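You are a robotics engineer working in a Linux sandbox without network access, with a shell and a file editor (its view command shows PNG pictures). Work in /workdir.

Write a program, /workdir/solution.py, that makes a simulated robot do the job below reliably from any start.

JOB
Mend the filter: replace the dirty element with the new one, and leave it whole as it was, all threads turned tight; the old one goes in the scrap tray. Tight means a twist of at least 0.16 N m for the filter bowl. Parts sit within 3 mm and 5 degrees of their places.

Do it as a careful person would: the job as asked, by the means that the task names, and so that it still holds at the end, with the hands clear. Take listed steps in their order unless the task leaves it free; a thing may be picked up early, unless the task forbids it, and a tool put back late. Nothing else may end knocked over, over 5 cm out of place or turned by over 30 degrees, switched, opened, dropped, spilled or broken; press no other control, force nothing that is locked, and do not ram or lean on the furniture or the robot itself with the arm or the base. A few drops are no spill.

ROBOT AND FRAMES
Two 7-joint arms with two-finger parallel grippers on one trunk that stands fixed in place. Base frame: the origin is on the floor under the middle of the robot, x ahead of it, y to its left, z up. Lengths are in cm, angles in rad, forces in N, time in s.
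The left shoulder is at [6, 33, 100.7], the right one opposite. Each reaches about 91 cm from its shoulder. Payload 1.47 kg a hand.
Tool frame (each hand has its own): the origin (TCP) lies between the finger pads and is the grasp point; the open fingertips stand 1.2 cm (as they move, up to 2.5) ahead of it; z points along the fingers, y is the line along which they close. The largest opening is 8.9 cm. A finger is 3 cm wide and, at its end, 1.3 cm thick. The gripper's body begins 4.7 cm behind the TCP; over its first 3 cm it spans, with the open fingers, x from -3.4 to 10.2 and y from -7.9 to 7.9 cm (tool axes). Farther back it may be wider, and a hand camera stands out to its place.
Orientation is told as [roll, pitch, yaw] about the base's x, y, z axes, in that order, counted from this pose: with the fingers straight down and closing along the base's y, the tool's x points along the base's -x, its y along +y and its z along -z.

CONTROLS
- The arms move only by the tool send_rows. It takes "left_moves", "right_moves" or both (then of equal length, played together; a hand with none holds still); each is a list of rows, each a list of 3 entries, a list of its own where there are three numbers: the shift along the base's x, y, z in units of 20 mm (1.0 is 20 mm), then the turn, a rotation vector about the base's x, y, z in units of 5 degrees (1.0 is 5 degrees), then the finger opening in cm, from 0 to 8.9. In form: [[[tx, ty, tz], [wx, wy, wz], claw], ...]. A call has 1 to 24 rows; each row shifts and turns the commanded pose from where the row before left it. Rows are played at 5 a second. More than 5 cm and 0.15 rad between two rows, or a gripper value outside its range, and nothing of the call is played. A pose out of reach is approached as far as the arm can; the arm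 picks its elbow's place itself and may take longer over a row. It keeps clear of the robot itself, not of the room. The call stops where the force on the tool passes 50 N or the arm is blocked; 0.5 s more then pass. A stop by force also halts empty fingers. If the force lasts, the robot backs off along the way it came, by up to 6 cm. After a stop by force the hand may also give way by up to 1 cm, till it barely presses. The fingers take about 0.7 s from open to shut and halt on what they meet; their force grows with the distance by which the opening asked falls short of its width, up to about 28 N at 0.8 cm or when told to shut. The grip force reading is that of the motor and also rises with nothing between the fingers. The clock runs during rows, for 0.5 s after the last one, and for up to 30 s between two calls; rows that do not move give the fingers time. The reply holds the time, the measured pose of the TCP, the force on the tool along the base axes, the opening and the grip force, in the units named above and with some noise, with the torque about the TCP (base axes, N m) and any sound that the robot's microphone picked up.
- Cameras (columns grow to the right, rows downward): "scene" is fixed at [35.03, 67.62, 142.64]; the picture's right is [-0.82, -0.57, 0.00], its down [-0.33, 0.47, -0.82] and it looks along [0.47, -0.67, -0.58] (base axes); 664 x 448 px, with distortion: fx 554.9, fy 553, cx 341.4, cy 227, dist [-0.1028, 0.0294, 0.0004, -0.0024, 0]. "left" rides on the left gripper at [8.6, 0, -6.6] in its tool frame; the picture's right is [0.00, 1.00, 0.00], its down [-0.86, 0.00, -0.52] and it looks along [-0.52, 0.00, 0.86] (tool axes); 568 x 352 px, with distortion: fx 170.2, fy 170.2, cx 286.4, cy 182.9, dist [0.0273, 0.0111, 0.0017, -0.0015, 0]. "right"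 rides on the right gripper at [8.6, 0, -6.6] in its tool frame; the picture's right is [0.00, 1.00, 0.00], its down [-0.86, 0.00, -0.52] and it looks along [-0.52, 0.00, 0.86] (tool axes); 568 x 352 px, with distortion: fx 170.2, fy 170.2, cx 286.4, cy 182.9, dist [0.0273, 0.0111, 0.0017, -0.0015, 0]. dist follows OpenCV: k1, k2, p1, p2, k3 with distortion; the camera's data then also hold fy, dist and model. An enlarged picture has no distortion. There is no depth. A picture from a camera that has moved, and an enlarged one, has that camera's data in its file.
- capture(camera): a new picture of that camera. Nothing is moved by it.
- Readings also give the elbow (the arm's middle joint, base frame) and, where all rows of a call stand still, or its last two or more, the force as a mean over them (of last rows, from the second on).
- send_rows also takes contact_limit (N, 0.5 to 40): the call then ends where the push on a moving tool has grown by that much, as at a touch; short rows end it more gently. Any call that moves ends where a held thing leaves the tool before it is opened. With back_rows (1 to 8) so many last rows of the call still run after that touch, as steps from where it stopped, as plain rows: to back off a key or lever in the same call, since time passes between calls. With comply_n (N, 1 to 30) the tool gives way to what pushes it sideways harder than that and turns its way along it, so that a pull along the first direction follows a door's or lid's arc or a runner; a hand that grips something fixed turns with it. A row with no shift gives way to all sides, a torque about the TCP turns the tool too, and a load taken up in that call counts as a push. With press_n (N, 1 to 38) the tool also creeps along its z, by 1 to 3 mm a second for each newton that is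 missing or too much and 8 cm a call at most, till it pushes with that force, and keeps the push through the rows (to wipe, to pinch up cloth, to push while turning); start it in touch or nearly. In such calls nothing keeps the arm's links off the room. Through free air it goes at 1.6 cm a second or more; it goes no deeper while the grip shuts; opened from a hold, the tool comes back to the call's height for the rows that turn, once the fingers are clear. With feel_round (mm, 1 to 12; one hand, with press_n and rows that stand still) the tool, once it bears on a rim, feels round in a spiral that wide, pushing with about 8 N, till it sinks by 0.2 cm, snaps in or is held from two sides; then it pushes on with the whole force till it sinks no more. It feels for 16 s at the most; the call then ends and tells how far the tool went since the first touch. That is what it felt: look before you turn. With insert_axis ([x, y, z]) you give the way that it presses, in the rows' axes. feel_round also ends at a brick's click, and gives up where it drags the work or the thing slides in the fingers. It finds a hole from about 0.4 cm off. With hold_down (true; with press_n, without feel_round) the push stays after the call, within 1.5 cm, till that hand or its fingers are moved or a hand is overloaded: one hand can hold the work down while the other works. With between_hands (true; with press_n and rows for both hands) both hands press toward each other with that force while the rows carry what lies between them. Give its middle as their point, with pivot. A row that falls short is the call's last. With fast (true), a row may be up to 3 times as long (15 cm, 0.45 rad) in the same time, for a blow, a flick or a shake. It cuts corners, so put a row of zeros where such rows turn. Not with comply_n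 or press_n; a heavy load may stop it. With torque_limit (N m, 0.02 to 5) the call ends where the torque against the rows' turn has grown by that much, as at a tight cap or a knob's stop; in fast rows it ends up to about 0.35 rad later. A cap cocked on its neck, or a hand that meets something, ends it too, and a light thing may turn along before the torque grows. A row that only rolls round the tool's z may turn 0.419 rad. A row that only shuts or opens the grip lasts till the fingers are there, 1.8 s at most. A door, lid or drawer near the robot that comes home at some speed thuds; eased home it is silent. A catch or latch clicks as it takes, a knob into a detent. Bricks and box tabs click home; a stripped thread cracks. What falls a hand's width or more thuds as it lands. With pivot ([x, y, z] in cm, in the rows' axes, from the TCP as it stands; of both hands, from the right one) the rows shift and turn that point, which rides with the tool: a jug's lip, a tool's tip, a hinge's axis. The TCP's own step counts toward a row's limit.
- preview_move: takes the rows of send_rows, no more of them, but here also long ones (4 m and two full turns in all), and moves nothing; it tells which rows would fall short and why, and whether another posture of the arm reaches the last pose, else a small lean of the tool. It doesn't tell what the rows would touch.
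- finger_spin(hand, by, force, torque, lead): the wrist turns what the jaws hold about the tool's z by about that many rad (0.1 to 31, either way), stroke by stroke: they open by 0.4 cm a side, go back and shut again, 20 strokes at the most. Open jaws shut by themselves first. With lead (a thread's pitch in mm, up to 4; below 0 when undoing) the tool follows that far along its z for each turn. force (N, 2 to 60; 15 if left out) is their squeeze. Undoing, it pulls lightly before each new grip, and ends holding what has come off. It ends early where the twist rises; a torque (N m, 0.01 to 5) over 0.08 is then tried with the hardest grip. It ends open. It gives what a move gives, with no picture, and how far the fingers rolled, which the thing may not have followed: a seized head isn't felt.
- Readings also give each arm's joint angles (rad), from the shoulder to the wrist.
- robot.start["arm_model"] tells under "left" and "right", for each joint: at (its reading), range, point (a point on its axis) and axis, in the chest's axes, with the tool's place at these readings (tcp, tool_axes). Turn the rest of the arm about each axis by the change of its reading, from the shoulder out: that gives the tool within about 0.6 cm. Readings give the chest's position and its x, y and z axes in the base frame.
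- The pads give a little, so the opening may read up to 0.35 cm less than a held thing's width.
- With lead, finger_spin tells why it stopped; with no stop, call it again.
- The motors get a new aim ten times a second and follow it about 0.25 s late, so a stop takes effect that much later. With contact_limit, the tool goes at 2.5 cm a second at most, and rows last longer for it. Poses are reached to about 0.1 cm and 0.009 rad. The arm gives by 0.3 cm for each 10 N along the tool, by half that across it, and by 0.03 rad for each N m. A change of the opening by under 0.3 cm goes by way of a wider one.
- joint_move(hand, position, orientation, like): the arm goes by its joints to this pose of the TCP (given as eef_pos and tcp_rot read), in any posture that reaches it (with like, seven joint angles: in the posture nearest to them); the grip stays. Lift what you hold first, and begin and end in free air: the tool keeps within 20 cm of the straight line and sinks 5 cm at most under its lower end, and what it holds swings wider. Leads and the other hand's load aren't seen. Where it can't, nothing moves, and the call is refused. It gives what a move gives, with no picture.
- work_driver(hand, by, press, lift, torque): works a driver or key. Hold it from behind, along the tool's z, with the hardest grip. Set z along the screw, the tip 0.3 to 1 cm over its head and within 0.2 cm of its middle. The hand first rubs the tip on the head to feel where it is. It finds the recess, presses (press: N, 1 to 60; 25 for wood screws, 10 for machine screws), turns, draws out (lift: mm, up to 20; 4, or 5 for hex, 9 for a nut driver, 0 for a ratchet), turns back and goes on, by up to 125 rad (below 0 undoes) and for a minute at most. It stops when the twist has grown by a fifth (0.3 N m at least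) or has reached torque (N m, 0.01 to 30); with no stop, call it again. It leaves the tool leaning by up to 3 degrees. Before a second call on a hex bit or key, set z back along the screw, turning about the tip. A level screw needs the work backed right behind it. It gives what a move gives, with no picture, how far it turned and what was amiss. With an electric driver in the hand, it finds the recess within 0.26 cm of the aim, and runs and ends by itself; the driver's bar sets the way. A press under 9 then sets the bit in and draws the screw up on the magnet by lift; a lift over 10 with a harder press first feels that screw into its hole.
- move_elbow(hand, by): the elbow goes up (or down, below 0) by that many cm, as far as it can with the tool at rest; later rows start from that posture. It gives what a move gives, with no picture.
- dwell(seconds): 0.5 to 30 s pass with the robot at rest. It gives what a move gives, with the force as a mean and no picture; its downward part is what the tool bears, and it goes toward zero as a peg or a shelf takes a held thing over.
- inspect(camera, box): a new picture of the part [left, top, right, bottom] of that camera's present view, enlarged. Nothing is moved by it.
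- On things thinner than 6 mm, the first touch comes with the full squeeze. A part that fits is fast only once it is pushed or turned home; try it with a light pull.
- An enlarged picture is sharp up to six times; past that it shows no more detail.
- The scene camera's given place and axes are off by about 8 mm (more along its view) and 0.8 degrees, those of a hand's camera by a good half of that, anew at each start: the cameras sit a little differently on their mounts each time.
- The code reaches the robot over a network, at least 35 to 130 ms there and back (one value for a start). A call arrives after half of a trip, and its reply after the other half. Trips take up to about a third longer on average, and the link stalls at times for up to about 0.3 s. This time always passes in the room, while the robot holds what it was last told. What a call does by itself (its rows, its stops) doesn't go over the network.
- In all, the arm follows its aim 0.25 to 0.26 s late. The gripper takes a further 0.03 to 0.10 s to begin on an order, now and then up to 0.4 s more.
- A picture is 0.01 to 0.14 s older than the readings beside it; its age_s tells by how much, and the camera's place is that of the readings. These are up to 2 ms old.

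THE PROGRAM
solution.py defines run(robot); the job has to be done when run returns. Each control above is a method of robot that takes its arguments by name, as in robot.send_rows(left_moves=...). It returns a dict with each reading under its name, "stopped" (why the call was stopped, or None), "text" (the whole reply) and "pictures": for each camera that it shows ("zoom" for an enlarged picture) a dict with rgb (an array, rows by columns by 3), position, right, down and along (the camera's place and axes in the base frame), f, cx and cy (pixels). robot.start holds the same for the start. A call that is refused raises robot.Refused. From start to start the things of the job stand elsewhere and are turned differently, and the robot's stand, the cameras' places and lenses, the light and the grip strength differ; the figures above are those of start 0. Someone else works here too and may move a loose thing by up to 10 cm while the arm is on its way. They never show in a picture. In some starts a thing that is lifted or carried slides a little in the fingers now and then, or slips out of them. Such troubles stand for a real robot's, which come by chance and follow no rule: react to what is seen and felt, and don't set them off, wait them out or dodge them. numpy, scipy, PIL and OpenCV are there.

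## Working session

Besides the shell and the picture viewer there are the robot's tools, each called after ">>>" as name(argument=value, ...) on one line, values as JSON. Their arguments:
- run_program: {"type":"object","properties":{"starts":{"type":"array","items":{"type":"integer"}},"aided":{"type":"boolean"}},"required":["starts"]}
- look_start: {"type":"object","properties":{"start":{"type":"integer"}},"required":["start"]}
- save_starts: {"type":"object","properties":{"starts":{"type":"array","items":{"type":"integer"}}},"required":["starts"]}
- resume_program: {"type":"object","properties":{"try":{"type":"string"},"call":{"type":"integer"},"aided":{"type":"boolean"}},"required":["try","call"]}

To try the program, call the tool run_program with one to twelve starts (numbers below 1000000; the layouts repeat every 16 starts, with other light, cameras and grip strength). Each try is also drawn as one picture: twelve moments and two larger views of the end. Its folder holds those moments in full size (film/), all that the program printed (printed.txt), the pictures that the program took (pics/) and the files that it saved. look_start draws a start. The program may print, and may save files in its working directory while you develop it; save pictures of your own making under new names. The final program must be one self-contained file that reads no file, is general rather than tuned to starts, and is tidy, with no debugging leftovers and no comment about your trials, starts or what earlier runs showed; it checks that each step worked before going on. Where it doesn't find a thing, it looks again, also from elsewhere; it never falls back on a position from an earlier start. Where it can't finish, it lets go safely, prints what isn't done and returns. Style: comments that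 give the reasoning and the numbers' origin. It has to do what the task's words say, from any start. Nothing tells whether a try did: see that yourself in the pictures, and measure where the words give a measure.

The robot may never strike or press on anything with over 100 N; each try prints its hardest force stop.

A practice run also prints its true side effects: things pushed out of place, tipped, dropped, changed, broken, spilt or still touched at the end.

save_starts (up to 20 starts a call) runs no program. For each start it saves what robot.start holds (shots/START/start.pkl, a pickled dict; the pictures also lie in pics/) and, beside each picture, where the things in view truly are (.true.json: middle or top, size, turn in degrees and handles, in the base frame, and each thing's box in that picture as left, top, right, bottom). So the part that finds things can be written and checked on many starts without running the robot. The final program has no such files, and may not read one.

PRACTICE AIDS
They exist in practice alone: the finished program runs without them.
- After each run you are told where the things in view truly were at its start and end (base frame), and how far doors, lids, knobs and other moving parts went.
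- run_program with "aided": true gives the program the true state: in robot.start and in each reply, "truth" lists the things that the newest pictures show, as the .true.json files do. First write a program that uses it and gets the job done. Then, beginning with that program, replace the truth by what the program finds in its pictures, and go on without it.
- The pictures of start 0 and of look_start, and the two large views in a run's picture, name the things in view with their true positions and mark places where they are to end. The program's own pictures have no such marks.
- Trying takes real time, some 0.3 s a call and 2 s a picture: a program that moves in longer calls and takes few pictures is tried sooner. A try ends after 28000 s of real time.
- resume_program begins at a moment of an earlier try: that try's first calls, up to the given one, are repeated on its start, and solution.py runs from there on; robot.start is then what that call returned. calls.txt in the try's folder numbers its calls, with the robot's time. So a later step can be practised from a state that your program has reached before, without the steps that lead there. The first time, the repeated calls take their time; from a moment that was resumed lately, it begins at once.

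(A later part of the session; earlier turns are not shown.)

```bash
cd /workdir && ls runs/048_start87 runs/048_start87/film; head -5 runs/048_start87/calls.txt; ls runs/047_start87/pics | grep png | tr '\n' ' '; python3 - <<'EOF'
from PIL import Image, ImageDraw
import glob
a='runs/047_start87/'
items=[(a+'film/09_300s.png','original 300 s'),(a+'film/10_374s.png','original 374 s'),(a+'film/11_468s.png','original end'),(sorted(glob.glob('runs/048_start87/film/*.png'))[-1],'replay end'),
       (a+'pics/268_zoom.png','original 268'),(a+'pics/274_zoom.png','original 274'),(a+'pics/297_zoom.png','original 297'),(a+'pics/340_zoom.png','original 340 (last)')]
W,H=560,400
out=Image.new('RGB',(W*3,H*3))
for k,(f,t) in enumerate(items):
    im=Image.open(f).convert('RGB'); im.thumbnail((W,H)); ImageDraw.Draw(im).text((4,4),t,fill=(255,255,0)); out.paste(im,(k%3*W,k//3*H))
out.save('v/check87.png')
EOF
```

```text
runs/048_start87:
calls.txt
film
film.png
pics
printed.txt
solution.py

runs/048_start87/film:
00_0s.png
01_24s.png
02_46s.png
03_70s.png
04_95s.png
05_123s.png
06_161s.png
07_208s.png
08_264s.png
09_327s.png
10_408s.png
11_484s.png
1 6.3 s joint_move
2 8.5 s joint_move
3 10.2 s send_rows
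4 11.2 s dwell
5 11.2 s capture
000_left.png 000_right.png 000_scene.png 007_left.png 010_left.png 016_right.png 019_right.png 020_zoom.png 028_left.png 029_zoom.png 034_left.png 035_zoom.png 040_left.png 041_zoom.png 046_left.png 047_zoom.png 056_right.png 057_zoom.png 063_right.png 064_zoom.png 069_right.png 070_zoom.png 076_right.png 077_zoom.png 085_left.png 086_zoom.png 117_left.png 118_zoom.png 126_left.png 127_zoom.png 137_right.png 138_zoom.png 144_right.png 145_zoom.png 150_right.png 154_right.png 155_zoom.png 162_right.png 163_zoom.png 166_right.png 175_left.png 176_zoom.png 181_left.png 182_zoom.png 193_left.png 194_zoom.png 195_zoom.png 196_zoom.png 197_zoom.png 198_zoom.png 200_left.png 205_left.png 210_left.png 214_left.png 222_right.png 223_zoom.png 233_left.png 234_zoom.png 240_left.png 241_zoom.png 251_left.png 252_zoom.png 257_left.png 258_zoom.png 263_left.png 264_zoom.png 267_left.png 268_zoom.png 273_left.png 274_zoom.png 279_left.png 280_zoom.png 287_left.png 288_zoom.png 296_left.png 297_zoom.png 339_left.png 340_zoom.png 
```

View /workdir/v/check87.png

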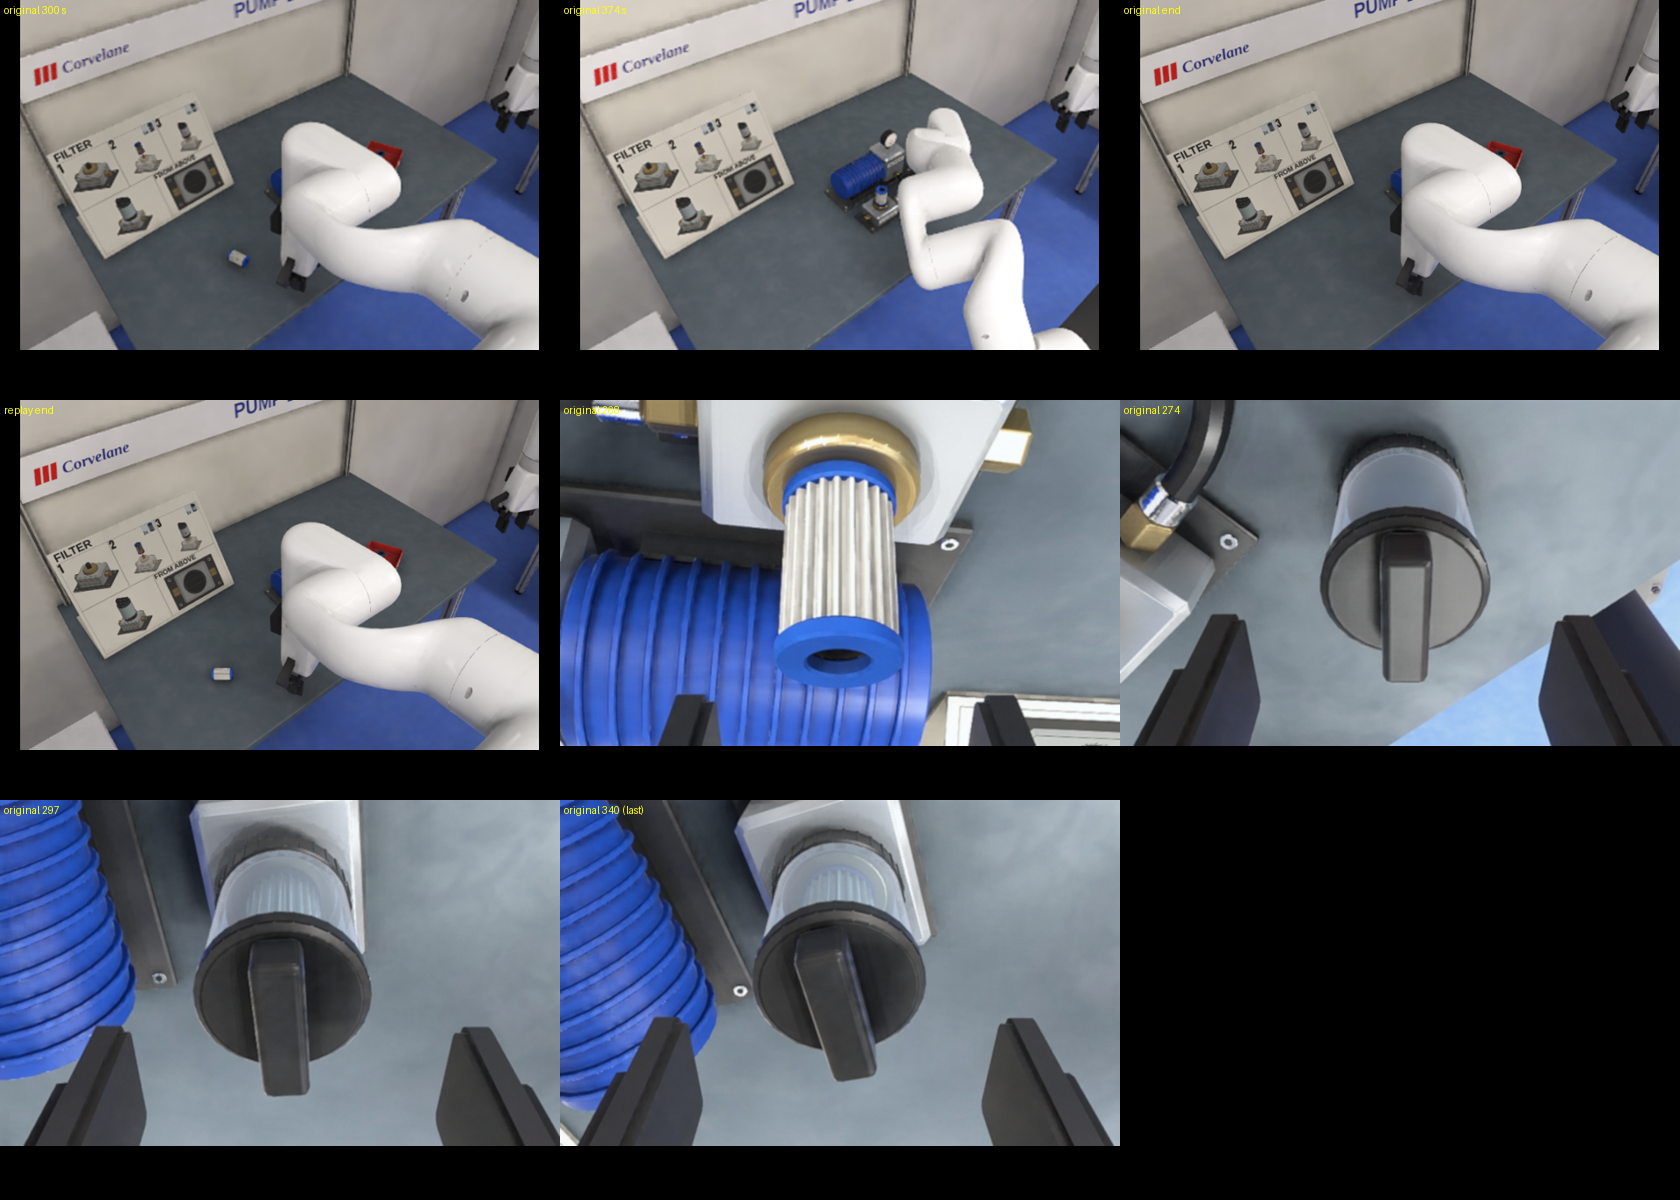

